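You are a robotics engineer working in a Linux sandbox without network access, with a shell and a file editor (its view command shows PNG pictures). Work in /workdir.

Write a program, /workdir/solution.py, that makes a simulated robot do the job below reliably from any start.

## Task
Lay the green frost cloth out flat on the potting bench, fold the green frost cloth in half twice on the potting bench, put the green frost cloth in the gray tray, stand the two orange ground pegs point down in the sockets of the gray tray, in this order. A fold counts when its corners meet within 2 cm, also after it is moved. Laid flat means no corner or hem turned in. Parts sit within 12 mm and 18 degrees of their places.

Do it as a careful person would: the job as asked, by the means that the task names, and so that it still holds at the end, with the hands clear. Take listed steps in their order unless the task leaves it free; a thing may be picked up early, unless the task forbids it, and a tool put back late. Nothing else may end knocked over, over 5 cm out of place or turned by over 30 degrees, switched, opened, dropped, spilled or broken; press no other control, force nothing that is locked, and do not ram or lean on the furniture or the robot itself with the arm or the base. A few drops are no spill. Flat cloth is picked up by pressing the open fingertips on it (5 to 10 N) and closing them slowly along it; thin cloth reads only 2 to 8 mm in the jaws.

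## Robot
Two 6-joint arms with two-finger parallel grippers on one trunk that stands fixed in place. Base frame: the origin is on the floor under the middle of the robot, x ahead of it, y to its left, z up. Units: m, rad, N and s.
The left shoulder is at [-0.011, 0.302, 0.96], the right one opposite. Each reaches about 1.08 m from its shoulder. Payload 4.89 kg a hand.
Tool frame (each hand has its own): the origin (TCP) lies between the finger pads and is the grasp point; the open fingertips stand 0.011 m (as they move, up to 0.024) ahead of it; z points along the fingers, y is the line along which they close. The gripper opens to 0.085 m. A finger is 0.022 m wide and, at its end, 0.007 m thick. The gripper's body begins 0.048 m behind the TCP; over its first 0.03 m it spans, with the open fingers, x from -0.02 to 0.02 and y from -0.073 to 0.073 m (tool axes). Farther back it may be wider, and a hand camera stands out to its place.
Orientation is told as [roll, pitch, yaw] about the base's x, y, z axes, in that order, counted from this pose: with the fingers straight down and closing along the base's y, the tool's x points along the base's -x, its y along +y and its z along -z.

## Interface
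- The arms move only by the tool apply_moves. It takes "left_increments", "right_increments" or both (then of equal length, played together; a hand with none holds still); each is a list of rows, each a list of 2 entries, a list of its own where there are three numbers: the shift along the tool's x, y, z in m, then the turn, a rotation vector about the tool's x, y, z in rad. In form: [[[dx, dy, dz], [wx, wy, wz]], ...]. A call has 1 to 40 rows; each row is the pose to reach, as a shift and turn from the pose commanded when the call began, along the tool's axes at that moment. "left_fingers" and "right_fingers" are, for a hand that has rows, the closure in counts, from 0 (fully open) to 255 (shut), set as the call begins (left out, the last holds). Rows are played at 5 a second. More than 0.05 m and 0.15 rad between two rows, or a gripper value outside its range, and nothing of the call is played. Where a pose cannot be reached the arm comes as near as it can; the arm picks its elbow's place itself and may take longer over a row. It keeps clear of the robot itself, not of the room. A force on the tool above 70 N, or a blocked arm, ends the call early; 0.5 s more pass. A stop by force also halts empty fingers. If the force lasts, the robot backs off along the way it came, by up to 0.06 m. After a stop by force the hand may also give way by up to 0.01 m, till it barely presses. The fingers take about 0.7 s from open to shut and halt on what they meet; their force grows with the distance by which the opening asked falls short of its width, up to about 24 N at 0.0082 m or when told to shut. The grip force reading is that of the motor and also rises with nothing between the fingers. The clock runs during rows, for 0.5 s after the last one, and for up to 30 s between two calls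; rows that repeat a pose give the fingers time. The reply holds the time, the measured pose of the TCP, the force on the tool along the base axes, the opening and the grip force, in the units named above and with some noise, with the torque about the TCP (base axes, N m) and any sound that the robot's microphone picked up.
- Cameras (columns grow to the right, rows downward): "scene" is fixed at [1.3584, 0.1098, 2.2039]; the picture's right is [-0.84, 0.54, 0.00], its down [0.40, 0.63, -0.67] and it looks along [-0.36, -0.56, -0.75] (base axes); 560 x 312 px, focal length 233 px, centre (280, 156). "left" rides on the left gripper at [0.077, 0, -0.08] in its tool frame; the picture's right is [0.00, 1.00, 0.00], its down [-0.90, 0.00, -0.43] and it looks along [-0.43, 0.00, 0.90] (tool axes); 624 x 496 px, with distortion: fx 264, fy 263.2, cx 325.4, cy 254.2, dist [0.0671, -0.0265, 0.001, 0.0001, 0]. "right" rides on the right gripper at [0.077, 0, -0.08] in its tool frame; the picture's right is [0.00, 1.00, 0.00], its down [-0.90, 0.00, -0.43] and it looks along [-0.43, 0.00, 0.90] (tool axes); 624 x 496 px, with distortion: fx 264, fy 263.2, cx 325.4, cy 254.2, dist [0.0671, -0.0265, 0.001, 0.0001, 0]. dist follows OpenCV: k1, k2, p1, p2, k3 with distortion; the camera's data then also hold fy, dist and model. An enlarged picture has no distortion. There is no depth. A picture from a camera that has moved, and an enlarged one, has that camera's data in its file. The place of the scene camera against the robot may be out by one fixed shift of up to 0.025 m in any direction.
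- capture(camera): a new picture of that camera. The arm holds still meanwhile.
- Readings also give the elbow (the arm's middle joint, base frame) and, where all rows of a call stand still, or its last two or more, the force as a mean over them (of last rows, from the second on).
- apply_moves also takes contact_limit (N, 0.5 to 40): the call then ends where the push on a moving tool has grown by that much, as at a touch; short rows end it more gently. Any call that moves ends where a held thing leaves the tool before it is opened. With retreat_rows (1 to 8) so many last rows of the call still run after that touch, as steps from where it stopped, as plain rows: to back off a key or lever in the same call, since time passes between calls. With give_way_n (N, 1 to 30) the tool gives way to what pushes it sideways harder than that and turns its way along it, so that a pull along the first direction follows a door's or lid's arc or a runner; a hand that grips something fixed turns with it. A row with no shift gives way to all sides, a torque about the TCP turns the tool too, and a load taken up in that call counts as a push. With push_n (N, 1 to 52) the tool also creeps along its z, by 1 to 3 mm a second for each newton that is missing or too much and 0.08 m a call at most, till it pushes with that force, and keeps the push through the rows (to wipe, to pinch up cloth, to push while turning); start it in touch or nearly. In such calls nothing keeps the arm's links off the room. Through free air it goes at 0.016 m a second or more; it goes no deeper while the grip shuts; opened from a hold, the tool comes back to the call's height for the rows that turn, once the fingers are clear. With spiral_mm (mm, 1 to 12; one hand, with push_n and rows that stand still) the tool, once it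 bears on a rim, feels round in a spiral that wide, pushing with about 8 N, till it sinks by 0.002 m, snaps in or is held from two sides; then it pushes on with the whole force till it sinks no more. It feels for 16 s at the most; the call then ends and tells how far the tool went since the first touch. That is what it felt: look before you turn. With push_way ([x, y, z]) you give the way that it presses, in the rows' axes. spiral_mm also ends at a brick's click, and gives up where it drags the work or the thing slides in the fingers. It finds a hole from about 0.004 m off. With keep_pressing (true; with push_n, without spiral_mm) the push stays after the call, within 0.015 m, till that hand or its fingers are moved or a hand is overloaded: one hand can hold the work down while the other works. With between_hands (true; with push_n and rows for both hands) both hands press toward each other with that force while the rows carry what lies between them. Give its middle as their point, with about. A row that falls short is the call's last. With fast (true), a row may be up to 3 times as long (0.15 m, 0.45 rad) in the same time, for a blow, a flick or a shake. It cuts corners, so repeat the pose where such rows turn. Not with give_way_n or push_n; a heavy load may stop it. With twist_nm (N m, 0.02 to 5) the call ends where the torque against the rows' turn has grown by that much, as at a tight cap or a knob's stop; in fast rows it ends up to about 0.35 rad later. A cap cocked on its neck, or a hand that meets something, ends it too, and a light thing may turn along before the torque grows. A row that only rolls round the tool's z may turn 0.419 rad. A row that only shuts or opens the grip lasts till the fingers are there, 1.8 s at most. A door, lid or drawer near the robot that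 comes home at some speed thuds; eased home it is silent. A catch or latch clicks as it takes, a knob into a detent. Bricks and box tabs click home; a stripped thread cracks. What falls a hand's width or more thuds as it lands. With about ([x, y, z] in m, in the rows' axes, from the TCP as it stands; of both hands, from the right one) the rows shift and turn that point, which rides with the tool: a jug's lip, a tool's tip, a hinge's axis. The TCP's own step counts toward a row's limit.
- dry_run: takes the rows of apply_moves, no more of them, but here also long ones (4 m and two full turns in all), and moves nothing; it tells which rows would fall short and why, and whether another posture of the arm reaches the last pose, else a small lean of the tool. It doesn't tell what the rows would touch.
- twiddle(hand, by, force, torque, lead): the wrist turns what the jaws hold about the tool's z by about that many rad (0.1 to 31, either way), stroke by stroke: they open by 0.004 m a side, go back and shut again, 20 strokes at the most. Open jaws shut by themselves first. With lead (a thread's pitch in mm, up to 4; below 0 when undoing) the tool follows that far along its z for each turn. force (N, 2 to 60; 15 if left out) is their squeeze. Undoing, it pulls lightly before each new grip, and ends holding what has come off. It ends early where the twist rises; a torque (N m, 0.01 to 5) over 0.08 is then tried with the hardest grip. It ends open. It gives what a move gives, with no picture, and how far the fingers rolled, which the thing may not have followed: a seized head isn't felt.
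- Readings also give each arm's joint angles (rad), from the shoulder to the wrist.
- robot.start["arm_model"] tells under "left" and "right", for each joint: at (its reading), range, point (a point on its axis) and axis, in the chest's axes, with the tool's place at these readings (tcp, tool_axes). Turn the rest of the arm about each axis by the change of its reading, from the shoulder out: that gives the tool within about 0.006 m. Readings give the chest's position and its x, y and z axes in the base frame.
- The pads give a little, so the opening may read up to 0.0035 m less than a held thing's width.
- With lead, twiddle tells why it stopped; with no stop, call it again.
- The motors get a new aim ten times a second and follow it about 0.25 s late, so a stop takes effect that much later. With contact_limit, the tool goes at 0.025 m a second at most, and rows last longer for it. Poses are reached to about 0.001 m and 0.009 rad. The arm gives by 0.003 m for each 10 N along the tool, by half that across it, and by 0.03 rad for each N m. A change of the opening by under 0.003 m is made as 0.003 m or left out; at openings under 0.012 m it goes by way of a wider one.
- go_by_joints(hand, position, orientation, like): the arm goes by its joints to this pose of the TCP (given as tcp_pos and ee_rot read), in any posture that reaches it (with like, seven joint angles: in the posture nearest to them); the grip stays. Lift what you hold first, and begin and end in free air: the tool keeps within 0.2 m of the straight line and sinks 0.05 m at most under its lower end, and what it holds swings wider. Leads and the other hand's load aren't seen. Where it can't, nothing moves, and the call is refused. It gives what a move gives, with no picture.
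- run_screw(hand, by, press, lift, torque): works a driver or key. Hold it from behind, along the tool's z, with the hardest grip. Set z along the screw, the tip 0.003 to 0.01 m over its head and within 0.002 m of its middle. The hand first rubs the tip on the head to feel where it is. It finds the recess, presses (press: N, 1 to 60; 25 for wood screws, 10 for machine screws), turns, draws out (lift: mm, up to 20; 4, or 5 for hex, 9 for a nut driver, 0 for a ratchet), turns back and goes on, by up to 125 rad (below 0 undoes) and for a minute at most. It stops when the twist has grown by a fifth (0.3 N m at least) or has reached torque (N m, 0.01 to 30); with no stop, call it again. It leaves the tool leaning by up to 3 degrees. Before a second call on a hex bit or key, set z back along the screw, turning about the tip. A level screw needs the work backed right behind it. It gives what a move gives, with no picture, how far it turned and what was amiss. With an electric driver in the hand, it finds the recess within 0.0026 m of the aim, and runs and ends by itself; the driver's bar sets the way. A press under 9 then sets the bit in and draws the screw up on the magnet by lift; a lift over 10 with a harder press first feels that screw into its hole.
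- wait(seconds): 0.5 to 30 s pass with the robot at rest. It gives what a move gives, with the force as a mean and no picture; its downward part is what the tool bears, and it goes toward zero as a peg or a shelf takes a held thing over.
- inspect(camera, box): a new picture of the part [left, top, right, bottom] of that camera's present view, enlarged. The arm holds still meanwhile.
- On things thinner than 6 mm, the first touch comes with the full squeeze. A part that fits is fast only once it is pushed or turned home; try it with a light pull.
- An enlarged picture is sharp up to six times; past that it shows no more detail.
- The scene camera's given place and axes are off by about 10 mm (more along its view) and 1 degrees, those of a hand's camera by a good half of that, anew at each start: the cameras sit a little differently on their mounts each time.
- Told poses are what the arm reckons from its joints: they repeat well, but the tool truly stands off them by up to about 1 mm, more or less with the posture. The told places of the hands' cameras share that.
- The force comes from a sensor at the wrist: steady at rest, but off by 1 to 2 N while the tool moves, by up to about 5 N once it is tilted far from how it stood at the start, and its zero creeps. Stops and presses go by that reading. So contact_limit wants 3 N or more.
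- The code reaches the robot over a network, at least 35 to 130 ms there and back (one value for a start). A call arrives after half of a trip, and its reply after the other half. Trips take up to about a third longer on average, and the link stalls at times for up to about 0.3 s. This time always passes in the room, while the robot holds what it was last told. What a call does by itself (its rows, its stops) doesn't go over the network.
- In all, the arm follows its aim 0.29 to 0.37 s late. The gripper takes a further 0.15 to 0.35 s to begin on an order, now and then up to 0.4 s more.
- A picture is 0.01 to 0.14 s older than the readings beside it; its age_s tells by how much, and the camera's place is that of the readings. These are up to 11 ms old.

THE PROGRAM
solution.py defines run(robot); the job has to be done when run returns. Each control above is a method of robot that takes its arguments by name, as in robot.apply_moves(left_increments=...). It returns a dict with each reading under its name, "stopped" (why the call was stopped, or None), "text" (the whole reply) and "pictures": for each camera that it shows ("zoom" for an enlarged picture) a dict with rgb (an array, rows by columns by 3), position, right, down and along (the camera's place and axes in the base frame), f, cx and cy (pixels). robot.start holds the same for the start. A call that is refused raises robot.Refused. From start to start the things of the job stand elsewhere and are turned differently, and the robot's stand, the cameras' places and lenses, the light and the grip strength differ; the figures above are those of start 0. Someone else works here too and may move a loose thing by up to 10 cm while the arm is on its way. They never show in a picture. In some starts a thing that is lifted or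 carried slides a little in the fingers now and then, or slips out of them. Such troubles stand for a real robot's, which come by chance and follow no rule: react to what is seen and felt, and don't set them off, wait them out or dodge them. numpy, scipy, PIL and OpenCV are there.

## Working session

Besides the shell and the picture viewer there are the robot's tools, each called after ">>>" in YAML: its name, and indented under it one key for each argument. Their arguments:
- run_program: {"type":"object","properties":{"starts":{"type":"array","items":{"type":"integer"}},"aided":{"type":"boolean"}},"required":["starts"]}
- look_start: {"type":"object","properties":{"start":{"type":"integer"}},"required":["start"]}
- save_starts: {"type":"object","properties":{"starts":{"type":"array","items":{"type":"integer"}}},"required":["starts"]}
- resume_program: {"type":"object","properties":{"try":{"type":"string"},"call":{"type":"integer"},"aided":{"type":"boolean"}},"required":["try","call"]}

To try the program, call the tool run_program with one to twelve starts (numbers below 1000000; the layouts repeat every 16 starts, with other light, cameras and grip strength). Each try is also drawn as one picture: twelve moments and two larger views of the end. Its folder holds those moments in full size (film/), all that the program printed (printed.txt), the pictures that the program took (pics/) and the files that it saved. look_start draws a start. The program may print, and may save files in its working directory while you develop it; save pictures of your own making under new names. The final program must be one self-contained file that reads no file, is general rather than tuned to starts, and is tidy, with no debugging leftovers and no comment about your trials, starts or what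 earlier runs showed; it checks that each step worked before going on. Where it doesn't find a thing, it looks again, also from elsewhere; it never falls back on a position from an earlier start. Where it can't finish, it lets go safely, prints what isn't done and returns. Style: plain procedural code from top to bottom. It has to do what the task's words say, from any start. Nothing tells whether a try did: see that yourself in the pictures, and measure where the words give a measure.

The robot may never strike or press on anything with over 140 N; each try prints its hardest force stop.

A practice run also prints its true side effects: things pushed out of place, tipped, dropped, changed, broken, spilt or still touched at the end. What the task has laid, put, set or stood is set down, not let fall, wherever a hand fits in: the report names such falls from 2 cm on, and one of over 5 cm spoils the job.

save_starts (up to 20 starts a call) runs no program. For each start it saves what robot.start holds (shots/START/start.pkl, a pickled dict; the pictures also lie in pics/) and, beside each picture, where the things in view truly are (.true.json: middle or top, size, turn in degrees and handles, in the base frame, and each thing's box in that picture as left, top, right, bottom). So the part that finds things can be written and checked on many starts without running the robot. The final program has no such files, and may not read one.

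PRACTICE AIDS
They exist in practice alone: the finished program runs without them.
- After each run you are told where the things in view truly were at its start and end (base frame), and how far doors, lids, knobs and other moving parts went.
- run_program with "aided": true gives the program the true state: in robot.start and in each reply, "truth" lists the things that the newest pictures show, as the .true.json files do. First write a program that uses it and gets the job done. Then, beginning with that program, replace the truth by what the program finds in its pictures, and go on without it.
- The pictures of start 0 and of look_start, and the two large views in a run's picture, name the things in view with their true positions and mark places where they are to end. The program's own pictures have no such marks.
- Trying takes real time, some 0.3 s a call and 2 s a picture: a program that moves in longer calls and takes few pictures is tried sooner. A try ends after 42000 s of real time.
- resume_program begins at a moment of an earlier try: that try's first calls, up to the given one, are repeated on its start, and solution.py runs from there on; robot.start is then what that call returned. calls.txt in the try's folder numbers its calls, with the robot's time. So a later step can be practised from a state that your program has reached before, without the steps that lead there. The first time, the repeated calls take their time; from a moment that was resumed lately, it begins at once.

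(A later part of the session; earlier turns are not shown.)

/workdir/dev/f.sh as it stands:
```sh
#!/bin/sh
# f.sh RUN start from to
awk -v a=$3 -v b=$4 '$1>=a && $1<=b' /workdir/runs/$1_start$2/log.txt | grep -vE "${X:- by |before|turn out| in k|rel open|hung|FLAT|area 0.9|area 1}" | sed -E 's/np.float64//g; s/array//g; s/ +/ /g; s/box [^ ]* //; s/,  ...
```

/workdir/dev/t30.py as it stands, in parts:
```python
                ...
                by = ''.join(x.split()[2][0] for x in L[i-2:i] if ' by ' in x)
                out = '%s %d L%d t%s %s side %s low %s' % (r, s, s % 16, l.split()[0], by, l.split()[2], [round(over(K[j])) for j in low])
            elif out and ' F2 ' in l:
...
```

>>> run_program:
  starts: [80,96,112,81,97,113,89,91,107,88,92,84]
  aided: true

```text
start 80: the program ran to its end; ended at 1296 s after 659 calls; force stops 0; side effects: none; picture: runs/109_start80/film.png
truly, at the start (base frame, m): green frost cloth middle [0.709, -0.462, 0.825], its own corners [[0.666, -0.348, 0.801], [0.603, -0.456, 0.816], [0.807, -0.57, 0.801], [0.782, -0.418, 0.804]], 20% lying open; potting bench top [1.11, 0.11, 0.8], turned -90.0 degrees; gray tray top [0.864, -0.05, 0.817], turned -90.0 degrees; orange ground peg middle [0.637, 0.018, 0.82], turned 180.0 degrees; orange ground peg middle [0.637, -0.118, 0.82], turned 0.0 degrees; frost kit board middle [0.812, -0.05, 0.806], turned -90.0 degrees
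truly, at the end (base frame, m): green frost cloth middle [0.866, -0.039, 0.82], its own corners [[0.755, 0.039, 0.824], [0.751, 0.04, 0.821], [0.752, 0.04, 0.82], [0.752, 0.041, 0.818]], 26% lying open; gray tray top [0.865, -0.049, 0.817], turned -91.0 degrees; orange ground peg middle [0.708, 0.012, 0.865], turned 90.0 degrees; orange ground peg middle [0.707, -0.108, 0.865], turned 90.0 degrees; frost kit board middle [0.812, -0.05, 0.806], turned -90.0 degrees; gray tray middle [0.851, -0.049, 0.838], turned -91.0 degrees; small spray bottle trigger middle [0.93, -0.864, 0.98], turned to -0.0 degrees (shut 0.0, open 20.0); small spray bottle middle [0.92, -0.835, 0.912], turned 110.0 degrees; ball of twine middle [0.972, 0.19, 0.835], turned -89.0 degrees
truly, parts that move: small spray bottle trigger turns from 0 (shut) to 20 (open) degrees: -0 at the start, -0 to -0 on the way, -0 at the end

start 96: the program ran to its end; ended at 1590 s after 809 calls; force stops 0; side effects: none; picture: runs/109_start96/film.png
truly, at the start (base frame, m): green frost cloth middle [0.709, -0.462, 0.825], its own corners [[0.666, -0.348, 0.801], [0.604, -0.456, 0.816], [0.807, -0.57, 0.801], [0.782, -0.418, 0.804]], 20% lying open; potting bench top [1.11, 0.11, 0.8], turned -90.0 degrees; gray tray top [0.864, -0.05, 0.817], turned -90.0 degrees; orange ground peg middle [0.637, 0.018, 0.82], turned 180.0 degrees; orange ground peg middle [0.637, -0.118, 0.82], turned 0.0 degrees
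truly, at the end (base frame, m): green frost cloth middle [0.693, -0.419, 0.822], its own corners [[0.686, -0.297, 0.803], [0.684, -0.475, 0.812], [0.72, -0.313, 0.801], [0.768, -0.399, 0.843]], 18% lying open; gray tray top [0.865, -0.048, 0.817], turned -90.0 degrees; orange ground peg middle [0.706, 0.012, 0.865], turned 91.0 degrees; orange ground peg middle [0.706, -0.108, 0.865], turned 90.0 degrees; frost kit board middle [0.812, -0.05, 0.806], turned -90.0 degrees; gray tray middle [0.851, -0.048, 0.838], turned -90.0 degrees; small spray bottle trigger middle [0.93, -0.864, 0.98], turned to -0.0 degrees (shut 0.0, open 20.0); small spray bottle middle [0.92, -0.835, 0.912], turned 110.0 degrees; ball of twine middle [0.971, 0.19, 0.835], turned -89.0 degrees
truly, parts that move: small spray bottle trigger turns from 0 (shut) to 20 (open) degrees: -0 at the start, -0 to -0 on the way, -0 at the end

start 112: the program ran to its end; ended at 1485 s after 748 calls; force stops 0; side effects: none; picture: runs/109_start112/film.png
truly, at the start (base frame, m): green frost cloth middle [0.709, -0.462, 0.825], its own corners [[0.666, -0.348, 0.801], [0.603, -0.456, 0.816], [0.807, -0.57, 0.801], [0.782, -0.418, 0.804]], 20% lying open; potting bench top [1.11, 0.11, 0.8], turned -90.0 degrees; gray tray top [0.864, -0.05, 0.817], turned -90.0 degrees; orange ground peg middle [0.637, 0.018, 0.82], turned 180.0 degrees; orange ground peg middle [0.637, -0.118, 0.82], turned 0.0 degrees
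truly, at the end (base frame, m): green frost cloth middle [0.716, -0.447, 0.796], its own corners [[0.891, -0.225, 0.814], [0.569, -0.232, 0.754], [0.56, -0.676, 0.761], [0.904, -0.67, 0.801]], 89% lying open; gray tray top [0.868, -0.05, 0.817], turned -91.0 degrees; orange ground peg middle [0.711, 0.012, 0.865], turned 90.0 degrees; orange ground peg middle [0.71, -0.108, 0.865], turned 90.0 degrees; frost kit board middle [0.812, -0.05, 0.806], turned -90.0 degrees; gray tray middle [0.855, -0.05, 0.838], turned -91.0 degrees; small spray bottle trigger middle [0.93, -0.864, 0.98], turned to -0.0 degrees (shut 0.0, open 20.0); small spray bottle middle [0.92, -0.835, 0.912], turned 110.0 degrees; ball of twine middle [0.972, 0.19, 0.835], turned -89.0 degrees
truly, parts that move: small spray bottle trigger turns from 0 (shut) to 20 (open) degrees: -0 at the start, -0 to -0 on the way, -0 at the end

start 81: the program ran to its end; ended at 1518 s after 824 calls; force stops 1, the hardest at 82 N; side effects: none; picture: runs/109_start81/film.png
truly, at the start (base frame, m): green frost cloth middle [0.34, -0.665, 0.82], its own corners [[0.395, -0.575, 0.801], [0.279, -0.554, 0.814], [0.28, -0.793, 0.806], [0.451, -0.769, 0.801]], 28% lying open; potting bench top [1.04, -0.459, 0.8], turned -135.0 degrees; gray tray top [0.752, -0.399, 0.817], turned -135.0 degrees; orange ground peg middle [0.64, -0.19, 0.82], turned 135.0 degrees; orange ground peg middle [0.544, -0.286, 0.82], turned -45.0 degrees; frost kit board middle [0.716, -0.362, 0.806], turned -135.0 degrees; gray tray middle [0.743, -0.389, 0.838], turned -135.0 degrees
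truly, at the end (base frame, m): green frost cloth middle [0.746, -0.385, 0.821], its own corners [[0.729, -0.246, 0.829], [0.736, -0.259, 0.818], [0.727, -0.252, 0.839], [0.728, -0.251, 0.838]], 25% lying open; potting bench top [1.04, -0.459, 0.8], turned -135.0 degrees; gray tray top [0.752, -0.395, 0.817], turned -136.0 degrees; orange ground peg middle [0.686, -0.241, 0.865], turned 44.0 degrees; orange ground peg middle [0.598, -0.323, 0.865], turned 46.0 degrees; small spray bottle trigger middle [0.224, -1.021, 0.98], turned to -0.0 degrees (shut 0.0, open 20.0); frost kit board middle [0.716, -0.362, 0.806], turned -135.0 degrees; gray tray middle [0.743, -0.386, 0.838], turned -136.0 degrees; small spray bottle middle [0.237, -0.993, 0.912], turned 65.0 degrees; potting scoop middle [0.938, -0.187, 0.821], turned -143.0 degrees; ball of twine middle [0.981, -0.308, 0.835], turned -136.0 degrees
truly, parts that move: small spray bottle trigger turns from 0 (shut) to 20 (open) degrees: -0 at the start, -0 to -0 on the way, -0 at the end

start 97: the program ran to its end; ended at 1139 s after 575 calls; force stops 0; side effects: frost cloth on the floor; picture: runs/109_start97/film.png
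truly, at the start (base frame, m): green frost cloth middle [0.34, -0.665, 0.82], its own corners [[0.395, -0.575, 0.801], [0.279, -0.554, 0.814], [0.28, -0.793, 0.806], [0.451, -0.769, 0.801]], 28% lying open; gray tray top [0.752, -0.399, 0.817], turned -135.0 degrees; orange ground peg middle [0.64, -0.19, 0.82], turned 135.0 degrees; orange ground peg middle [0.544, -0.286, 0.82], turned -45.0 degrees
truly, at the end (base frame, m): green frost cloth middle [0.375, -0.344, 0.015], its own corners [[0.234, -0.342, 0.001], [0.253, -0.314, 0.001], [0.345, -0.411, 0.001], [0.396, -0.22, 0.001]], 22% lying open; potting bench top [1.04, -0.459, 0.8], turned -135.0 degrees; gray tray top [0.756, -0.402, 0.817], turned -136.0 degrees; orange ground peg middle [0.687, -0.246, 0.865], turned 45.0 degrees; orange ground peg middle [0.603, -0.33, 0.865], turned 46.0 degrees; small spray bottle trigger middle [0.224, -1.021, 0.98], turned to -0.0 degrees (shut 0.0, open 20.0); frost kit board middle [0.716, -0.362, 0.806], turned -135.0 degrees; gray tray middle [0.746, -0.393, 0.838], turned -136.0 degrees; small spray bottle middle [0.237, -0.993, 0.912], turned 65.0 degrees; potting scoop middle [0.938, -0.187, 0.821], turned -143.0 degrees; ball of twine middle [0.981, -0.308, 0.835], turned -136.0 degrees
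truly, parts that move: small spray bottle trigger turns from 0 (shut) to 20 (open) degrees: -0 at the start, -0 to -0 on the way, -0 at the end

start 113: the program ran to its end; ended at 1596 s after 813 calls; force stops 1, the hardest at 82 N; side effects: none; picture: runs/109_start113/film.png
truly, at the start (base frame, m): green frost cloth middle [0.34, -0.665, 0.82], its own corners [[0.395, -0.575, 0.801], [0.279, -0.554, 0.814], [0.28, -0.793, 0.806], [0.451, -0.769, 0.801]], 28% lying open; gray tray top [0.752, -0.399, 0.817], turned -135.0 degrees; orange ground peg middle [0.64, -0.19, 0.82], turned 135.0 degrees; orange ground peg middle [0.544, -0.286, 0.82], turned -45.0 degrees; gray tray middle [0.743, -0.389, 0.838], turned -135.0 degrees; frost kit board middle [0.716, -0.362, 0.806], turned -135.0 degrees
truly, at the end (base frame, m): green frost cloth middle [0.378, -0.634, 0.804], its own corners [[0.591, -0.524, 0.815], [0.45, -0.411, 0.814], [0.131, -0.714, 0.809], [0.292, -0.821, 0.812]], 53% lying open; potting bench top [1.04, -0.459, 0.8], turned -135.0 degrees; gray tray top [0.754, -0.399, 0.817], turned -135.0 degrees; orange ground peg middle [0.685, -0.245, 0.865], turned 46.0 degrees; orange ground peg middle [0.6, -0.33, 0.865], turned 45.0 degrees; small spray bottle trigger middle [0.224, -1.021, 0.98], turned to -0.0 degrees (shut 0.0, open 20.0); frost kit board middle [0.716, -0.362, 0.806], turned -135.0 degrees; gray tray middle [0.745, -0.39, 0.838], turned -135.0 degrees; small spray bottle middle [0.237, -0.993, 0.912], turned 65.0 degrees; potting scoop middle [0.938, -0.187, 0.821], turned -143.0 degrees; ball of twine middle [0.981, -0.308, 0.835], turned -136.0 degrees
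truly, parts that move: small spray bottle trigger turns from 0 (shut) to 20 (open) degrees: -0 at the start, -0 to -0 on the way, -0 at the end

start 89: the program ran to its end; ended at 1689 s after 894 calls; force stops 1, the hardest at 74 N; side effects: frost peg on the floor; picture: runs/109_start89/film.png
truly, at the start (base frame, m): green frost cloth middle [0.403, -0.529, 0.823], its own corners [[0.45, -0.435, 0.801], [0.331, -0.432, 0.813], [0.396, -0.646, 0.805], [0.426, -0.566, 0.842]], 21% lying open; potting bench top [1.11, -0.389, 0.8], turned -135.0 degrees; gray tray top [0.823, -0.328, 0.817], turned -135.0 degrees; orange ground peg middle [0.711, -0.119, 0.82], turned 135.0 degrees; orange ground peg middle [0.615, -0.216, 0.82], turned -45.0 degrees
truly, at the end (base frame, m): green frost cloth middle [0.829, -0.315, 0.821], its own corners [[0.801, -0.187, 0.82], [0.798, -0.177, 0.821], [0.804, -0.18, 0.827], [0.802, -0.176, 0.821]], 26% lying open; potting bench top [1.11, -0.389, 0.8], turned -135.0 degrees; gray tray top [0.823, -0.327, 0.817], turned -135.0 degrees; orange ground peg middle [0.753, -0.174, 0.865], turned 46.0 degrees; orange ground peg middle [0.032, -0.475, 0.007], turned -129.0 degrees; small spray bottle trigger middle [0.295, -0.95, 0.98], turned to -0.0 degrees (shut 0.0, open 20.0); small spray bottle middle [0.308, -0.923, 0.912], turned 65.0 degrees
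truly, parts that move: small spray bottle trigger turns from 0 (shut) to 20 (open) degrees: -0 at the start, -0 to -0 on the way, -0 at the end

start 91: the program ran to its end; ended at 1473 s after 773 calls; force stops 1, the hardest at 82 N; side effects: none; picture: runs/109_start91/film.png
truly, at the start (base frame, m): green frost cloth middle [0.374, -0.087, 0.828], its own corners [[0.309, 0.017, 0.801], [0.263, -0.108, 0.814], [0.476, -0.193, 0.801], [0.367, -0.023, 0.859]], 17% lying open; potting bench top [0.76, 0.46, 0.8], turned -90.0 degrees; gray tray top [0.514, 0.3, 0.817], turned -90.0 degrees; orange ground peg middle [0.287, 0.368, 0.82], turned 180.0 degrees; orange ground peg middle [0.287, 0.232, 0.82], turned 0.0 degrees; pouch top middle [0.819, 0.342, 0.927]; mycorrhizae pouch middle [0.759, 0.378, 0.854], turned -121.0 degrees; gray tray middle [0.501, 0.3, 0.838], turned -90.0 degrees; small spray bottle middle [0.57, -0.485, 0.912], turned 110.0 degrees; frost kit board middle [0.462, 0.3, 0.806], turned -90.0 degrees; ball of twine middle [0.612, 0.514, 0.835], turned -90.0 degrees; sack top middle [1.004, 0.205, 1.132]; worm castings sack middle [0.943, 0.229, 0.905], turned -125.0 degrees; measuring spoon middle [0.81, 0.506, 0.804], turned -25.0 degrees; potting scoop middle [0.5, 0.569, 0.821], turned -80.0 degrees
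truly, at the end (base frame, m): green frost cloth middle [0.519, 0.326, 0.825], its own corners [[0.408, 0.39, 0.818], [0.41, 0.4, 0.818], [0.383, 0.382, 0.818], [0.401, 0.383, 0.831]], 24% lying open; gray tray top [0.518, 0.302, 0.817], turned -90.0 degrees; orange ground peg middle [0.36, 0.244, 0.865], turned 147.0 degrees; orange ground peg middle [0.36, 0.364, 0.865], turned 176.0 degrees; small spray bottle trigger middle [0.58, -0.514, 0.98], turned to -0.0 degrees (shut 0.0, open 20.0); frost kit board middle [0.462, 0.3, 0.806], turned -90.0 degrees; gray tray middle [0.504, 0.302, 0.838], turned -90.0 degrees; small spray bottle middle [0.57, -0.485, 0.912], turned 110.0 degrees; potting scoop middle [0.5, 0.569, 0.821], turned -80.0 degrees; ball of twine middle [0.612, 0.514, 0.835], turned -90.0 degrees
truly, parts that move: small spray bottle trigger turns from 0 (shut) to 20 (open) degrees: -0 at the start, -0 to -0 on the way, -0 at the end

start 107: the program ran to its end; ended at 1548 s after 813 calls; force stops 0; side effects: none; picture: runs/109_start107/film.png
truly, at the start (base frame, m): green frost cloth middle [0.374, -0.087, 0.828], its own corners [[0.309, 0.017, 0.801], [0.263, -0.108, 0.814], [0.476, -0.193, 0.801], [0.367, -0.023, 0.859]], 17% lying open; potting bench top [0.76, 0.46, 0.8], turned -90.0 degrees; gray tray top [0.514, 0.3, 0.817], turned -90.0 degrees; orange ground peg middle [0.287, 0.368, 0.82], turned 180.0 degrees; orange ground peg middle [0.287, 0.232, 0.82], turned 0.0 degrees; gray tray middle [0.501, 0.3, 0.838], turned -90.0 degrees; frost kit board middle [0.462, 0.3, 0.806], turned -90.0 degrees; pouch top middle [0.819, 0.342, 0.927]; ball of twine middle [0.612, 0.514, 0.835], turned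 -90.0 degrees; mycorrhizae pouch middle [0.759, 0.378, 0.854], turned -121.0 degrees; small spray bottle middle [0.57, -0.485, 0.912], turned 110.0 degrees; potting scoop middle [0.5, 0.569, 0.821], turned -80.0 degrees
truly, at the end (base frame, m): green frost cloth middle [0.476, -0.176, 0.801], its own corners [[0.277, 0.04, 0.801], [0.641, 0.05, 0.811], [0.674, -0.383, 0.811], [0.339, -0.37, 0.801]], 99% lying open; gray tray top [0.512, 0.301, 0.817], turned -90.0 degrees; orange ground peg middle [0.354, 0.242, 0.865], turned 147.0 degrees; orange ground peg middle [0.355, 0.363, 0.865], turned 176.0 degrees; small spray bottle trigger middle [0.58, -0.514, 0.98], turned to -0.0 degrees (shut 0.0, open 20.0); frost kit board middle [0.462, 0.3, 0.806], turned -90.0 degrees; gray tray middle [0.499, 0.301, 0.838], turned -90.0 degrees; small spray bottle middle [0.57, -0.485, 0.912], turned 110.0 degrees; potting scoop middle [0.5, 0.569, 0.821], turned -80.0 degrees; ball of twine middle [0.612, 0.514, 0.835], turned -90.0 degrees
truly, parts that move: small spray bottle trigger turns from 0 (shut) to 20 (open) degrees: -0 at the start, -0 to -0 on the way, -0 at the end

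start 88: the program ran to its end; ended at 1471 s after 745 calls; force stops 0; side effects: none; picture: runs/109_start88/film.png
truly, at the start (base frame, m): green frost cloth middle [0.63, -0.073, 0.824], its own corners [[0.604, 0.037, 0.801], [0.529, -0.065, 0.811], [0.716, -0.177, 0.801], [0.753, -0.036, 0.801]], 22% lying open; potting bench top [0.96, 0.46, 0.8], turned -90.0 degrees; gray tray top [0.714, 0.3, 0.817], turned -90.0 degrees; orange ground peg middle [0.487, 0.368, 0.82], turned 180.0 degrees; orange ground peg middle [0.487, 0.232, 0.82], turned 0.0 degrees; gray tray middle [0.701, 0.3, 0.838], turned -90.0 degrees; ball of twine middle [0.821, 0.528, 0.835], turned -81.0 degrees; frost kit board middle [0.662, 0.3, 0.806], turned -90.0 degrees; potting scoop middle [0.702, 0.635, 0.821], turned -89.0 degrees; mycorrhizae pouch middle [0.959, 0.378, 0.854], turned -121.0 degrees; pouch top middle [1.019, 0.342, 0.927]; plant label middle [0.828, 0.635, 0.801], turned -90.0 degrees; measuring jug middle [0.975, 0.64, 0.872], turned 0.0 degrees; measuring spoon middle [1.01, 0.506, 0.804], turned -25.0 degrees; small spray bottle trigger middle [0.78, -0.514, 0.98], turned to -0.0 degrees (shut 0.0, open 20.0); small spray bottle middle [0.77, -0.485, 0.912], turned 110.0 degrees
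truly, at the end (base frame, m): green frost cloth middle [0.719, 0.314, 0.821], its own corners [[0.607, 0.396, 0.818], [0.611, 0.395, 0.82], [0.607, 0.398, 0.821], [0.611, 0.393, 0.825]], 26% lying open; gray tray top [0.718, 0.303, 0.817], turned -91.0 degrees; orange ground peg middle [0.559, 0.246, 0.865], turned 113.0 degrees; orange ground peg middle [0.561, 0.366, 0.865], turned 136.0 degrees; frost kit board middle [0.662, 0.3, 0.806], turned -90.0 degrees; gray tray middle [0.705, 0.304, 0.838], turned -91.0 degrees; small spray bottle trigger middle [0.78, -0.514, 0.98], turned to -0.0 degrees (shut 0.0, open 20.0); small spray bottle middle [0.77, -0.485, 0.912], turned 110.0 degrees; ball of twine middle [0.821, 0.528, 0.835], turned -81.0 degrees
truly, parts that move: small spray bottle trigger turns from 0 (shut) to 20 (open) degrees: -0 at the start, -0 to -0 on the way, -0 at the end

start 92: the program ran to its end; ended at 1664 s after 861 calls; force stops 0; side effects: none; picture: runs/109_start92/film.png
truly, at the start (base frame, m): green frost cloth middle [0.622, -0.069, 0.825], its own corners [[0.585, 0.034, 0.801], [0.511, -0.071, 0.818], [0.69, -0.206, 0.803], [0.616, -0.005, 0.852]], 19% lying open; potting bench top [0.96, 0.46, 0.8], turned -90.0 degrees; gray tray top [0.714, 0.3, 0.817], turned -90.0 degrees; orange ground peg middle [0.487, 0.368, 0.82], turned 180.0 degrees; orange ground peg middle [0.487, 0.232, 0.82], turned 0.0 degrees; frost kit board middle [0.662, 0.3, 0.806], turned -90.0 degrees; gray tray middle [0.701, 0.3, 0.838], turned -90.0 degrees; potting scoop middle [0.727, 0.588, 0.821], turned -92.0 degrees; ball of twine middle [0.835, 0.53, 0.835], turned -90.0 degrees; small spray bottle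 trigger middle [0.78, -0.514, 0.98], turned to -0.0 degrees (shut 0.0, open 20.0)
truly, at the end (base frame, m): green frost cloth middle [0.711, 0.321, 0.824], its own corners [[0.6, 0.379, 0.846], [0.613, 0.375, 0.823], [0.602, 0.374, 0.847], [0.599, 0.377, 0.847]], 26% lying open; gray tray top [0.718, 0.302, 0.817], turned -90.0 degrees; orange ground peg middle [0.561, 0.363, 0.865], turned 136.0 degrees; orange ground peg middle [0.561, 0.241, 0.865], turned 112.0 degrees; frost kit board middle [0.662, 0.3, 0.806], turned -90.0 degrees; gray tray middle [0.705, 0.302, 0.838], turned -90.0 degrees; small spray bottle trigger middle [0.78, -0.514, 0.98], turned to -0.0 degrees (shut 0.0, open 20.0); small spray bottle middle [0.77, -0.485, 0.912], turned 110.0 degrees; potting scoop middle [0.727, 0.588, 0.821], turned -92.0 degrees
truly, parts that move: small spray bottle trigger turns from 0 (shut) to 20 (open) degrees: -0 at the start, -0 to -0 on the way, -0 at the end

start 84: the program ran to its end; ended at 1565 s after 837 calls; force stops 0; side effects: none; picture: runs/109_start84/film.png
truly, at the start (base frame, m): green frost cloth middle [0.629, -0.268, 0.825], its own corners [[0.604, -0.145, 0.801], [0.53, -0.251, 0.806], [0.702, -0.376, 0.801], [0.691, -0.293, 0.84]], 23% lying open; potting bench top [0.96, 0.36, 0.8], turned -90.0 degrees; gray tray top [0.714, 0.2, 0.817], turned -90.0 degrees; orange ground peg middle [0.487, 0.268, 0.82], turned 180.0 degrees; orange ground peg middle [0.487, 0.132, 0.82], turned 0.0 degrees; gray tray middle [0.701, 0.2, 0.838], turned -90.0 degrees; frost kit board middle [0.662, 0.2, 0.806], turned -90.0 degrees; ball of twine middle [0.835, 0.43, 0.835], turned -90.0 degrees; mycorrhizae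 pouch middle [0.959, 0.278, 0.854], turned -121.0 degrees; potting scoop middle [0.702, 0.529, 0.821], turned -78.0 degrees; pouch top middle [1.019, 0.242, 0.927]
truly, at the end (base frame, m): green frost cloth middle [0.631, 0.472, 0.816], its own corners [[0.557, 0.353, 0.805], [0.558, 0.363, 0.813], [0.559, 0.356, 0.801], [0.557, 0.355, 0.803]], 23% lying open; gray tray top [0.717, 0.202, 0.817], turned -91.0 degrees; orange ground peg middle [0.561, 0.264, 0.865], turned 113.0 degrees; orange ground peg middle [0.559, 0.144, 0.865], turned 90.0 degrees; frost kit board middle [0.662, 0.2, 0.806], turned -90.0 degrees; gray tray middle [0.704, 0.202, 0.838], turned -91.0 degrees; small spray bottle trigger middle [0.78, -0.614, 0.98], turned to -0.0 degrees (shut 0.0, open 20.0); small spray bottle middle [0.77, -0.585, 0.912], turned 110.0 degrees
truly, parts that move: small spray bottle trigger turns from 0 (shut) to 20 (open) degrees: -0 at the start, -0 to -0 on the way, -0 at the end
```

```bash
cd /workdir; python3 dev/t29.py 109 2>&1 | sed -E 's/side\([^)]*\)/side/g; s/ T[0-9,]+//g' | cut -c1-900; sed -i "s/out = '%s %d L%d t%s %s side %s low %s' % (r, s, s % 16, l.split()\[0\], by, l.split()\[2\], /out = (out + ' |' if out else '%s %d L%d t%s' % (r, s, s % 16, l.split()[0])) + ' side %s juts %s low %s' % (l.split()[2], l.split()[4][:6], /" dev/t30.py; python3 dev/t30.py 109
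```

```text
07 A.17 t S484(0/2:85) S263(0/1) t S581(3/1) S423(3/0) A.75 S444(2/1:39) x t S538(3/1:41) S441(3/0) A.81 s A.77 S422(2/1:32) A.99 **FLAT@745** RT@974 t S563(0/2:36) S335(0/1) side S423(0/3) A.85 x S443(1/2:40) A.97 p A.98 p A.98 p A.98 p A.95 p A.97 s A.98 s A.98 s
Traceback (most recent call last):
  File "/workdir/dev/t29.py", line 9, in <module>
    elif w[1]=='side': m=re.findall(r'-?\d*\.\d+',l); out.append('side'%(float(m[0])*1000,float(m[1])*1000,m[2]))
                                                                                         ~^^^
IndexError: list index out of range
109 107 L11 t915 side -0.003 juts 0.017 low [26, 20] -> [25, 20] up [25, 26] dy -1 max 28 43 T10 False
109 113 L1 t584 side 0.011 juts 0.017 low [23, 19] -> [24, 20] up [22, 26] dy 4 max 14 43 T12 True
109 80 L0 t1142 side 0.023 juts 0.015 low [20, 22] -> [19, 22] up [22, 25] dy 2 max 19 4 T7 True
109 81 L1 t1351 side 0.008 juts 0.009 low [17, 21] | side 0.006 juts 0.012 low [25, 30] -> [26, 30] up [25, 29] dy 1 max 31 47 T24 True
109 84 L4 t372 side 0.020 juts 0.015 low [21, 26] -> [23, 28] up [25, 25] dy 1 max 12 44 T9 True
109 84 L4 t810 side 0.037 juts 0.018 low [22, 21] -> [23, 22] up [27, 26] dy 2 max 16 44 T14 True
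109 84 L4 t1426 side 0.039 juts 0.021 low [22, 22] -> [22, 23] up [24, 24] dy -1 max 16 44 T14 False
109 88 L8 t441 side 0.035 juts 0.018 low [21, 17] -> [21, 20] up [22, 24] dy 6 max 11 4 T6 True
109 88 L8 t1130 side 0.045 juts 0.015 low [14, 12] -> [14, 13] up [20, 19] dy 2 max 10 4 T9 True
109 89 L9 t682 side 0.017 juts 0.017 low [19, 23] -> [20, 23] up [30, 25] dy 1 max 34 41 T9 True
109 89 L9 t1391 side 0.029 juts 0.015 low [13, 20] -> [16, 22] up [28, 24] dy 7 max 16 41 T11 True
109 91 L11 t574 side 0.011 juts 0.020 low [27, 17] -> [27, 17] up [20, 31] dy -1 max 21 44 T17 True
109 91 L11 t1270 side 0.015 juts 0.017 low [19, 15] -> [19, 15] up [30, 20] dy -4 max 34 44 T32 False
109 92 L12 t849 side 0.044 juts 0.015 low [17, 17] -> [17, 17] up [27, 29] dy 1 max 18 43 T12 True
109 92 L12 t1430 side 0.032 juts 0.023 low [1, 29] -> [5, 26] up [23, 24] dy 12 max 29 48 T28 False
109 96 L0 t480 side 0.041 juts 0.006 low [7, 5] | side 0.039 juts 0.024 low [29, 28] -> [29, 29] up [18, 22] dy 18 max 40 36 36 RF
109 96 L0 t1277 side 0.039 juts 0.022 low [19, 25] -> [26, 43] up [14, 26] dy 47 max 80 29 32 RF
```

```bash
cd /workdir; sed -i "s/elif w\[1\]=='side':.*/elif w[1]=='side': out.append('side' + '-' * ('None' in l))/" dev/t29.py; python3 dev/t29.py 109 2>&1 | sed -E 's/ T[0-9,]+//g; s/\([0-9:\/]*\)//g; s/\*//g' | cut -c1-700 | tail -n +2; echo; grep -n UNFIN runs/109_start*/log.txt | cut -c1-100;  X='zzz' W=150 dev/f.sh 109 97 880 1060 | tail -n 22;  X='zzz' dev/f.sh 109 89 1490 1700 | awk '!s[$2$3$4]++'
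```

```text
12 A.19 t S504 S422 A.48 s A.45 S434 A.92 s A.96 s A.99 FLAT@281 RF@438 A.47 s A.49 s A.48 t S525 S406 A.53 S430 x t S527 S359 side- A.20 t S478 S381 A.29 t S573 S432 A.49 S426 A.82 p A.84 s A.94 s A.98 p A.99 A.99 p A.99 s A.95 p A.96 s A.94 s A.99 S399 A.85 p
13 A.27 t x S584 x S426 A.50 F! S430 A.67 p A.67 s A.74 s A.90 s A.98 FLAT@400 RT@651 t S552 S353 side- A.18 x t x S369 t S591 S429 A.47 S439 x A.16 x t S492 S354 side S427
80 A.19 t S506 S291 side S420 A.49 S436 A.87 p A.87 s A.97 p A1 p A1 s A1 A1 s A.99 FLAT@359 RF@510 A.49 s A.49 s A.50 t S458 A.16 t x S466 S318 side S389 A.53 s A.51 S410 A.83 p A.84 s A.96 s A.96 s A1 p A.99 FLAT@996 RT@1211
81 A.27 t S575 x S358 A.19 x x t x x S411 F! S399 A.46 s A.43 x S427 A.61 p A.62 p A.62 s A.69 s A.79 s A.84 s A.95 s A.95 A.95 A.95 S414 x A.16 t S512 S407 A.47 S436 A.67 p A.67 s A.74 s A.80 s A.95 s A.93 A.93 A.93 S428 A.65 p A.65 s A.73 s A.88 s A.95 s A.99 FLAT@1170 RT@1428
84 A.22 t x S506 S341 side S406 A.98 FLAT@244 RT@434 t S544 S408 A.77 S419 A.99 p A1 FLAT@682 RT@873 t S519 S341 side x x S375 A.74 S393 A.89 s A.89 s A.89 S424 A1 FLAT@1280 RT@1492
88 A.21 t S592 S414 A.74 S444 A.99 p A1 FLAT@287 RT@505 A.17 t S331 S422 A.30 t S524 S421 A.82 s A.80 x S429 A.99 FLAT@978 RT@1195
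89 A.21 t S439 S409 A.38 S469 S414 A.41 s A.36 S438 A.70 p A.70 s A.79 s A.94 s A.99 FLAT@510 RT@749 t S516 S398 A.54 F! S413 A.75 s A.80 A.80 s A.96 A.96 s A.94 A.94 A.94 S413 A.72 p A.72 s A.80 s A.98 s A.95 s A.99 FLAT@1186 RT@1458 s
91 A.17 t S504 S418 A.68 s A.64 S435 A.98 p A.99 FLAT@398 RT@640 t S526 S314 side S372 A.80 S437 A.98 A.99 x S425 A1 FLAT@1089 RT@1340
92 A.17 t S509 S407 A.75 x x S453 A.21 t S516 S306 side S451 A.43 t S521 S421 A.55 s A.52 S418 A.99 p A.99 FLAT@701 RT@912 A.20 t S531 S323 side S358 A.77 s A.75 S397 A.99 p A.99 FLAT@1270 RT@1494
96 A.20 t x S521 S426 A.54 s A.52 S433 A.85 s A.99 s A.98 FLAT@343 RF@580 A.25 t t S330 S330 side S427 A.50 s A.48 x x S426 t S549 S396 A.60 s A.57 S428 A.86 p A.87 s A1 s A.97 p A.97 FLAT@1142 RF@1362 A.26 A.25 t t S360 S346 side-
97 A.27 t S572 x x S369 side- A.17 t t S238 t S480 x S318 side- A.18 x x x t S499 S435 A.32 t S485 S320 x A.03 s

runs/109_start107/log.txt:149: 1417 UNFINISHED the cloth does not lie flat
runs/109_start112/log.txt:178: 1402 UNFINISHED the cloth does not lie flat
runs/109_start113/log.txt:154: 1401 UNFINISHED the cloth does not lie flat
runs/109_start89/log.txt:245: 1689 UNFINISHED the pegs do not both stand in the sockets
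runs/109_start96/log.txt:195: 1487 UNFINISHED the cloth does not lie flat
runs/109_start97/log.txt:89:  994 UNFINISHED the cloth lies out of reach
 887 pinch left 0.016 0.0025 k1 36 p4 p7
 908 span 0.485 [(0.0025,'k1 35',17),(0.0096,'k3 116',0)] [2.4,1.7,-0.8]
 908 hang open 0.18 [[-128,-349,237],[-162,-200,461],[-187,-579,291],[-165,-711,383]]
 923 over open 0.44 [[-65,-336,3],[-269,-188,38],[-236,-576,1],[-233,-681,1]]
 923 tips [(([-0.065,-0.334]),(0.249),(0.3))]
 947 pinch right 0.016 0.0019 k0 22 p3 p5 6 7 7 10 7
 964 span 0.320 [(0.0025,'k1 36',-147),(0.0019,'k0 22',-90)] [4.3,-0.2,-0.2]
 964 hang open 0.07 [[-171,-535,474],[-163,-218,466],[-79,-234,53],[-165,-509,26]]
 969 STOP stopped in row 5 (right hand): the held thing left the tool; the commanded pose is now the measured one
 975 SHORT {'left': (([-0.31,-0.27,0.4 ]),([-0.17,-0.24,0.56,0. ]))} []
 989 over open 0.22 [[-407,-325,-799],[-413,-292,-799],[-280,-296,-799],[-378,-124,-799]]
 991 over open 0.22 [[-407,-325,-799],[-413,-292,-799],[-280,-296,-799],[-378,-124,-799]]
 991 area 0.03
 994 tray K [[-407,-325,-799],[-413,-292,-799],[-280,-296,-799],[-378,-124,-799]] max3 203 max2 203
 994 UNFINISHED the cloth lies out of reach
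 1004 heads [(0.0),(0.0)]
 1012 peg right [-0.226 0.071] [-0. -1.] (0.6,0.0)
 1024 peg grip right [-0.226 0.096 0.026 1.571 -0.6 0. ] level 0.0118 0.0
 1034 heads [(0.0),(0.0)]
 1055 slide [-0.186 0.082] [-0.041 0. ] [-0. -0. 0.] [3.1,-2.4,7.5] p5 p9

 1490 heads [(0.0),(0.0)]
 1508 slide [-0.188 0.014] [-0.039 0. ] [-0. -0. 0.] [1.3,-2.0,6.8] p5 p9
 1520 peg left [-0.228 0.007] [-0.05 -1. ] (0.6,0.0)
 1529 peg grip left [-0.226 0.032 0.026 1.518 -0.6 0. ] level 0.0121 0.0111
 1537 slant 0.6 0.33000000000000007
 1537 ring 0.0 [0.0024 0. ]
 1540 seated [-0.1545 0.0604 0.0678] 0.0107
 1540 slant 0.39000000000000007 0.32000000000000006
 1540 ring 0.0 [0.0012 0. ]
 1544 seated [-0.1521 0.0594 0.0625] 0.0107
 1545 slant 0.38000000000000006 0.34
 1545 ring 0.0 [-0.0012 0. ]
 1548 seated [-0.1534 0.0602 0.0625] 0.0107
 1587 slant 0.6 0.5000000000000002
 1587 ring 0.0 [ 0. -0.0006]
 1592 seated [-0.1565 0.0594 0.0171] 0.0107
 1598 heads [(0.83),(0.0)]
 1605 peg right [-0.262 -0.081] [-0.93 0.36] (0.6,0.0)
 1615 peg grip right [-0.239 -0.09 0.026 -0.367 -0.6 0. ] level 0.0122 0.0111
 1621 slant 0.6 0.42000000000000015
 1621 ring 0.0 [0.0018 0. ]
 1624 seated [-0.1556 -0.061 0.0645] 0.0107
 1624 slant 0.48000000000000015 0.38999999999999996
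 1624 ring 0.0 [0. 0.]
 1627 seated [-0.1554 -0.0611 0.0647] 0.0107
 1628 slant 0.44999999999999996 0.41000000000000003
 1628 ring 0.0 [0.0006 0. ]
 1631 seated [-0.1549 -0.0605 0.0645] 0.0107
 1652 heads [(0.74),(0.0)]
 1656 heads [(0.73),(0.0)]
 1669 heads [(0.72),(0.0)]
 1689 UNFINISHED the pegs do not both stand in the sockets
```

```bash
cd /workdir; W=105 X=' by |before|turn out|area|FLAT| in k' dev/f.sh 109 84 1445 1500; for a in "112 282 438" "80 360 510" "96 344 498" "96 1143 1295"; do W=105 X='before|turn out|area|FLAT|span|F2' dev/f.sh 109 $a; done
```

```text
 1450 scoop left [-0.296 -0.3 ] beyond 0.016 0.9 0.0 1.0
 1472 scooped 0.0044 k0(-3,-1,-25) k1(0,-2,-22) k2(-3,1,-16) k3(-1,1,-21)
 1483 hung open 0.09 [[14,419,398],[14,421,393],[13,418,389],[14,418,393]]
 1483 hung K [[14,419,398],[14,421,393],[13,418,389],[14,418,393]] max3 9 max2 3
 1483 in 0.0044 k0(-1,0,-26) k1(-2,-2,-21) k2(-1,2,-17) k3(-1,1,-21)
 1492 RESULT True
 1496 tray K [[-156,152,5],[-155,162,13],[-154,155,1],[-156,154,3]] max3 14 max2 10
 1496 VERDICT False
 1500 heads [(0.0),(0.0)]

 308 over open 1.0 [[-222,-180,6],[151,-193,6],[128,-643,1],[-235,-628,10]]
 322 pinch right 0.0 0.0029 k3 162 p4 p8
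 335 slide [-0.205 -0.287] [-0.058 0. ] [-0.3 0.3 0. ] [2.8,-0.5,6.2] p3 p7
 339 hem open 0.92 [[-280,-202,5],[94,-193,6],[107,-631,1],[-218,-633,10]]
 351 pinch left 0.0 0.0024 k1 167 p4 p7
 357 hang open 0.08 [[-306,-203,25],[-289,-214,32],[-306,-662,35],[-318,-654,33]]
 375 over open 0.5 [[-312,-207,-16],[-292,-218,-35],[-285,-667,1],[-284,-658,12]]
 380 scoop left [-0.296 -0.22 ] beyond 0.023 0.9 0.0 1.0
 405 scooped 0.002 k0(12,-0,-23) k1(-5,4,13)
 410 scoop left [-0.296 -0.221] beyond 0.024 0.9 0.0 1.0
 434 scooped 0.002 k0(17,0,-25) k1(-6,6,12)
 438 RESULT False

 386 over open 1.0 [[-215,-177,5],[150,-189,0],[137,-642,0],[-229,-618,10]]
 400 pinch right 0.0 0.0029 k3 161 p4 p7
 413 slide [-0.199 -0.282] [-0.068 0. ] [-0.3 0.3 0. ] [4.0,-1.0,5.1] p3 p6
 417 hem open 0.91 [[-289,-221,5],[78,-174,0],[116,-619,0],[-205,-630,9]]
 426 pinch left 0.0 0.0021 k0 147 p3 p6
 432 hang open 0.1 [[-323,-202,37],[-304,-212,49],[-304,-660,33],[-314,-651,35]]
 450 over open 0.5 [[-306,-202,3],[-289,-202,-1],[-282,-655,0],[-277,-647,12]]
 455 scoop left [-0.295 -0.213] beyond 0.015 0.9 0.0 1.0
 478 scooped 0.0021 k0(1,1,-19) k1(-12,1,-5)
 484 scoop left [-0.295 -0.21 ] beyond 0.020 0.9 0.0 1.0
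 507 scooped 0.0021 k0(6,1,-21) k1(-8,1,-7)
 510 RESULT False

 368 over open 1.0 [[-254,-217,9],[115,-182,3],[147,-637,1],[-221,-660,10]]
 382 pinch right 0.0 0.0032 k3 165 p4 p7
 398 pinch left 0.0 0.0029 k1 156 p2 p4 p8
 404 hang open 0.1 [[-309,-211,32],[-292,-208,34],[-304,-662,30],[-318,-660,31]]
 422 over open 0.5 [[-304,-211,7],[-299,-204,-4],[-284,-661,1],[-281,-659,12]]
 428 scoop left [-0.296 -0.217] beyond 0.012 0.9 0.0 1.0
 451 scooped 0.0025 k0(3,-0,-14) k1(-6,0,-14)
 462 pinch right 0.012 0.0032 k1 147 p4 p8
 468 hang open 0.07 [[-201,-228,487],[-200,-239,498],[-190,-287,43],[-214,-303,49]]
 480 by left [-0.127 -0.145 0.181] -0.2826 0.0106
 480 by right [-0.187 -0.414 0.273] -0.2818 0.0057
 480 look 0.041 juts 0.006 K [[-179,-245,158],[-189,-256,165],[-291,-287,1],[-286,-312,12]] d [ 16. 196. 
 494 by left [-0.127 -0.144 0.18 ] -0.281 0.0229
 494 by right [-0.187 -0.415 0.274] -0.2808 0.0244
 494 look 0.039 juts 0.024 K [[-178,-244,157],[-189,-255,164],[-310,-287,-12],[-312,-316,-2]] d [ 17. 216
 497 rel open 0.26 [[-293,-282,22],[-303,-296,23],[-312,-287,-10],[-313,-319,9]]
 497 in k0(9,-1,-15) k1(-9,0,-13) k2(-5,-33,-2) k3(-32,-8,3) | 

 1158 over open 0.97 [[-256,-621,1],[98,-639,12],[143,-190,1],[-231,-179,4]]
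 1168 pinch right 0.0 0.0029 k0 155 p4 p7
 1182 slide [-0.214 -0.282] [-0.056 0. ] [-0.1 0.3 0. ] [3.0,-1.8,7.2] p4 p7
 1186 hem open 0.93 [[-219,-640,1],[85,-627,13],[86,-177,2],[-289,-196,5]]
 1195 pinch left 0.0 0.0025 k2 159 p3 p6
 1200 hang open 0.1 [[-299,-659,46],[-286,-648,27],[-282,-196,38],[-323,-211,30]]
 1218 over open 0.51 [[-266,-659,3],[-292,-653,0],[-298,-195,-10],[-304,-210,3]]
 1224 scoop left [-0.296 -0.211] beyond 0.011 0.9 0.0 1.0
 1248 scooped 0.0025 k2(-5,-0,-16) k3(7,-0,-11)
 1259 pinch right 0.012 0.0025 k2 161 p4 p8
 1265 hang open 0.05 [[-205,-310,40],[-187,-287,45],[-203,-239,498],[-203,-231,482]]
 1277 by left [-0.127 -0.143 0.18 ] -0.2814 0.022
 1277 by right [-0.187 -0.428 0.274] -0.2796 0.022
 1277 look 0.039 juts 0.022 K [[-308,-307,-7],[-295,-289,-16],[-188,-253,165],[-177,-245,153]] d [ 25. 21
 1280 rel open 0.26 [[-307,-307,-7],[-295,-289,-16],[-304,-292,25],[-291,-281,21]]
 1280 in k0(-17,-21,11) k1(6,-28,13) k2(-7,0,-16) k3(11,-0,-13) | 
 1293 over open 0.27 [[-318,-352,-26],[-299,-310,-21],[-310,-287,2],[-298,-281,6]]
```

```bash
cd /workdir; ls runs/109_start84/pics | wc -l; ls runs/109_start84/pics | tail -n 40 | grep png | tr '\n' ' '; awk '$2>1438 && $2<1452' runs/109_start84/calls.txt | tr '\n' ';'; echo; ls runs/109_start84/pics/*.json | tail -n 1 | xargs cat | tr -d ' \n' | cut -c1-400; echo; grep -l tray_in dev/t*.py; grep -hE "slant|seated" runs/10[589]_start*/log.txt | awk '/slant/{printf "%.2f>%.2f", $3, $4} /seated/{z=$(NF-1); sub("]","",z); if (z=="") z=$(NF-2); printf "%s ", (z+0<0.04?"+":"X")}'
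```

```text
294
817_zoom.png 821_zoom.png 822_zoom.png 824_zoom.png 831_zoom.png 834_zoom.png 836_zoom.png 852_zoom.png 856_zoom.png 861_zoom.png 863_zoom.png 865_zoom.png 867_zoom.png 876_left.png 877_zoom.png 883_zoom.png 885_zoom.png 894_left.png 895_zoom.png 902_zoom.png 766 1439.4 s apply_moves;767 1441.6 s apply_moves;768 1441.7 s inspect;769 1443.8 s apply_moves;770 1448.1 s apply_moves;771 1448.2 s inspect;772 1450.5 s apply_moves;773 1450.6 s inspect;774 1450.7 s dry_run;
{"position":[0.457,0.2001,1.1606],"right":[0.0007,1.0,0.0004],"down":[0.9408,-0.0008,0.3388],"along":[0.3388,0.0002,-0.9408],"f":345.1,"cx":319.7,"cy":338.2,"age_s":0.041}

dev/t4.py
0.60>0.49+ 0.60>0.53+ 0.60>0.48+ 0.60>0.48+ 0.60>0.41X 0.47>0.41X 0.47>0.41X 0.60>0.54+ 0.60>0.50+ 0.60>0.52+ 0.60>0.59+ 0.60>0.55+ 0.60>0.58+ 0.60>0.54+ 0.60>0.54+ 0.60>0.51+ 0.60>0.49+ 0.60>0.59X 0.60>0.58X 0.60>0.59+ 0.60>0.54+ 0.60>0.55+ 0.60>0.63X 0.60>0.62X 0.60>0.63X 0.60>0.56+ 0.60>0.55+ 0.60>0.49+ 0.60>0.54+ 0.60>0.53+ 0.60>0.49+ 0.60>0.50+ 0.60>0.51+ 0.60>0.55+ 0.60>0.49+ 0.60>0.43+ 0.60>0.67+ 0.60>0.35X 0.41>0.62+ 0.60>0.61+ 0.60>0.54+ 0.60>0.38X 0.44>0.37X 0.43>0.39X 0.60>0.41X 0.47>0.41X 0.47>0.41X 0.60>0.49+ 0.60>0.57+ 0.60>0.45+ 0.60>0.44+ 0.60>0.68+ 0.60>0.51+ 0.60>0.49+ 0.60>0.47+ 0.60>0.48+ 0.60>0.50+ 0.60>0.55+ 0.60>0.52+ 0.60>0.49+ 0.60>0.58+ 0.60>0.49+ 0.60>0.49+ 0.60>0.38X 0.44>0.38X 0.44>0.37X 0.60>0.40X 0.46>0.37X 0.43>0.41X 0.60>0.50+ 0.60>0.52+ 0.60>0.50+ 0.60>0.49+ 0.60>0.58+ 0.60>0.49+ 0.60>0.60+ 0.60>0.43X 0.49>0.47X 0.49>0.45X 0.60>0.43X 0.49>0.47X 0.49>0.46X 0.60>0.46X 0.52>0.46X 0.52>0.45X 0.60>0.44X 0.50>0.46X 0.50>0.48X 0.60>0.63+ 0.60>0.47+ 0.60>0.33X 0.39>0.32X 0.38>0.34X 0.60>0.50+ 0.60>0.42X 0.48>0.39X 0.45>0.41X 0.60>0.58+ 0.60>0.62+ 0.60>0.39X 0.45>0.43X 0.45>0.42X 0.60>0.49+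 0.60>0.38X 0.44>0.47X 0.44>0.48X 0.60>0.45+ 0.60>0.63+ 0.60>0.50+ 0.60>0.46+ 0.60>0.51+ 
```

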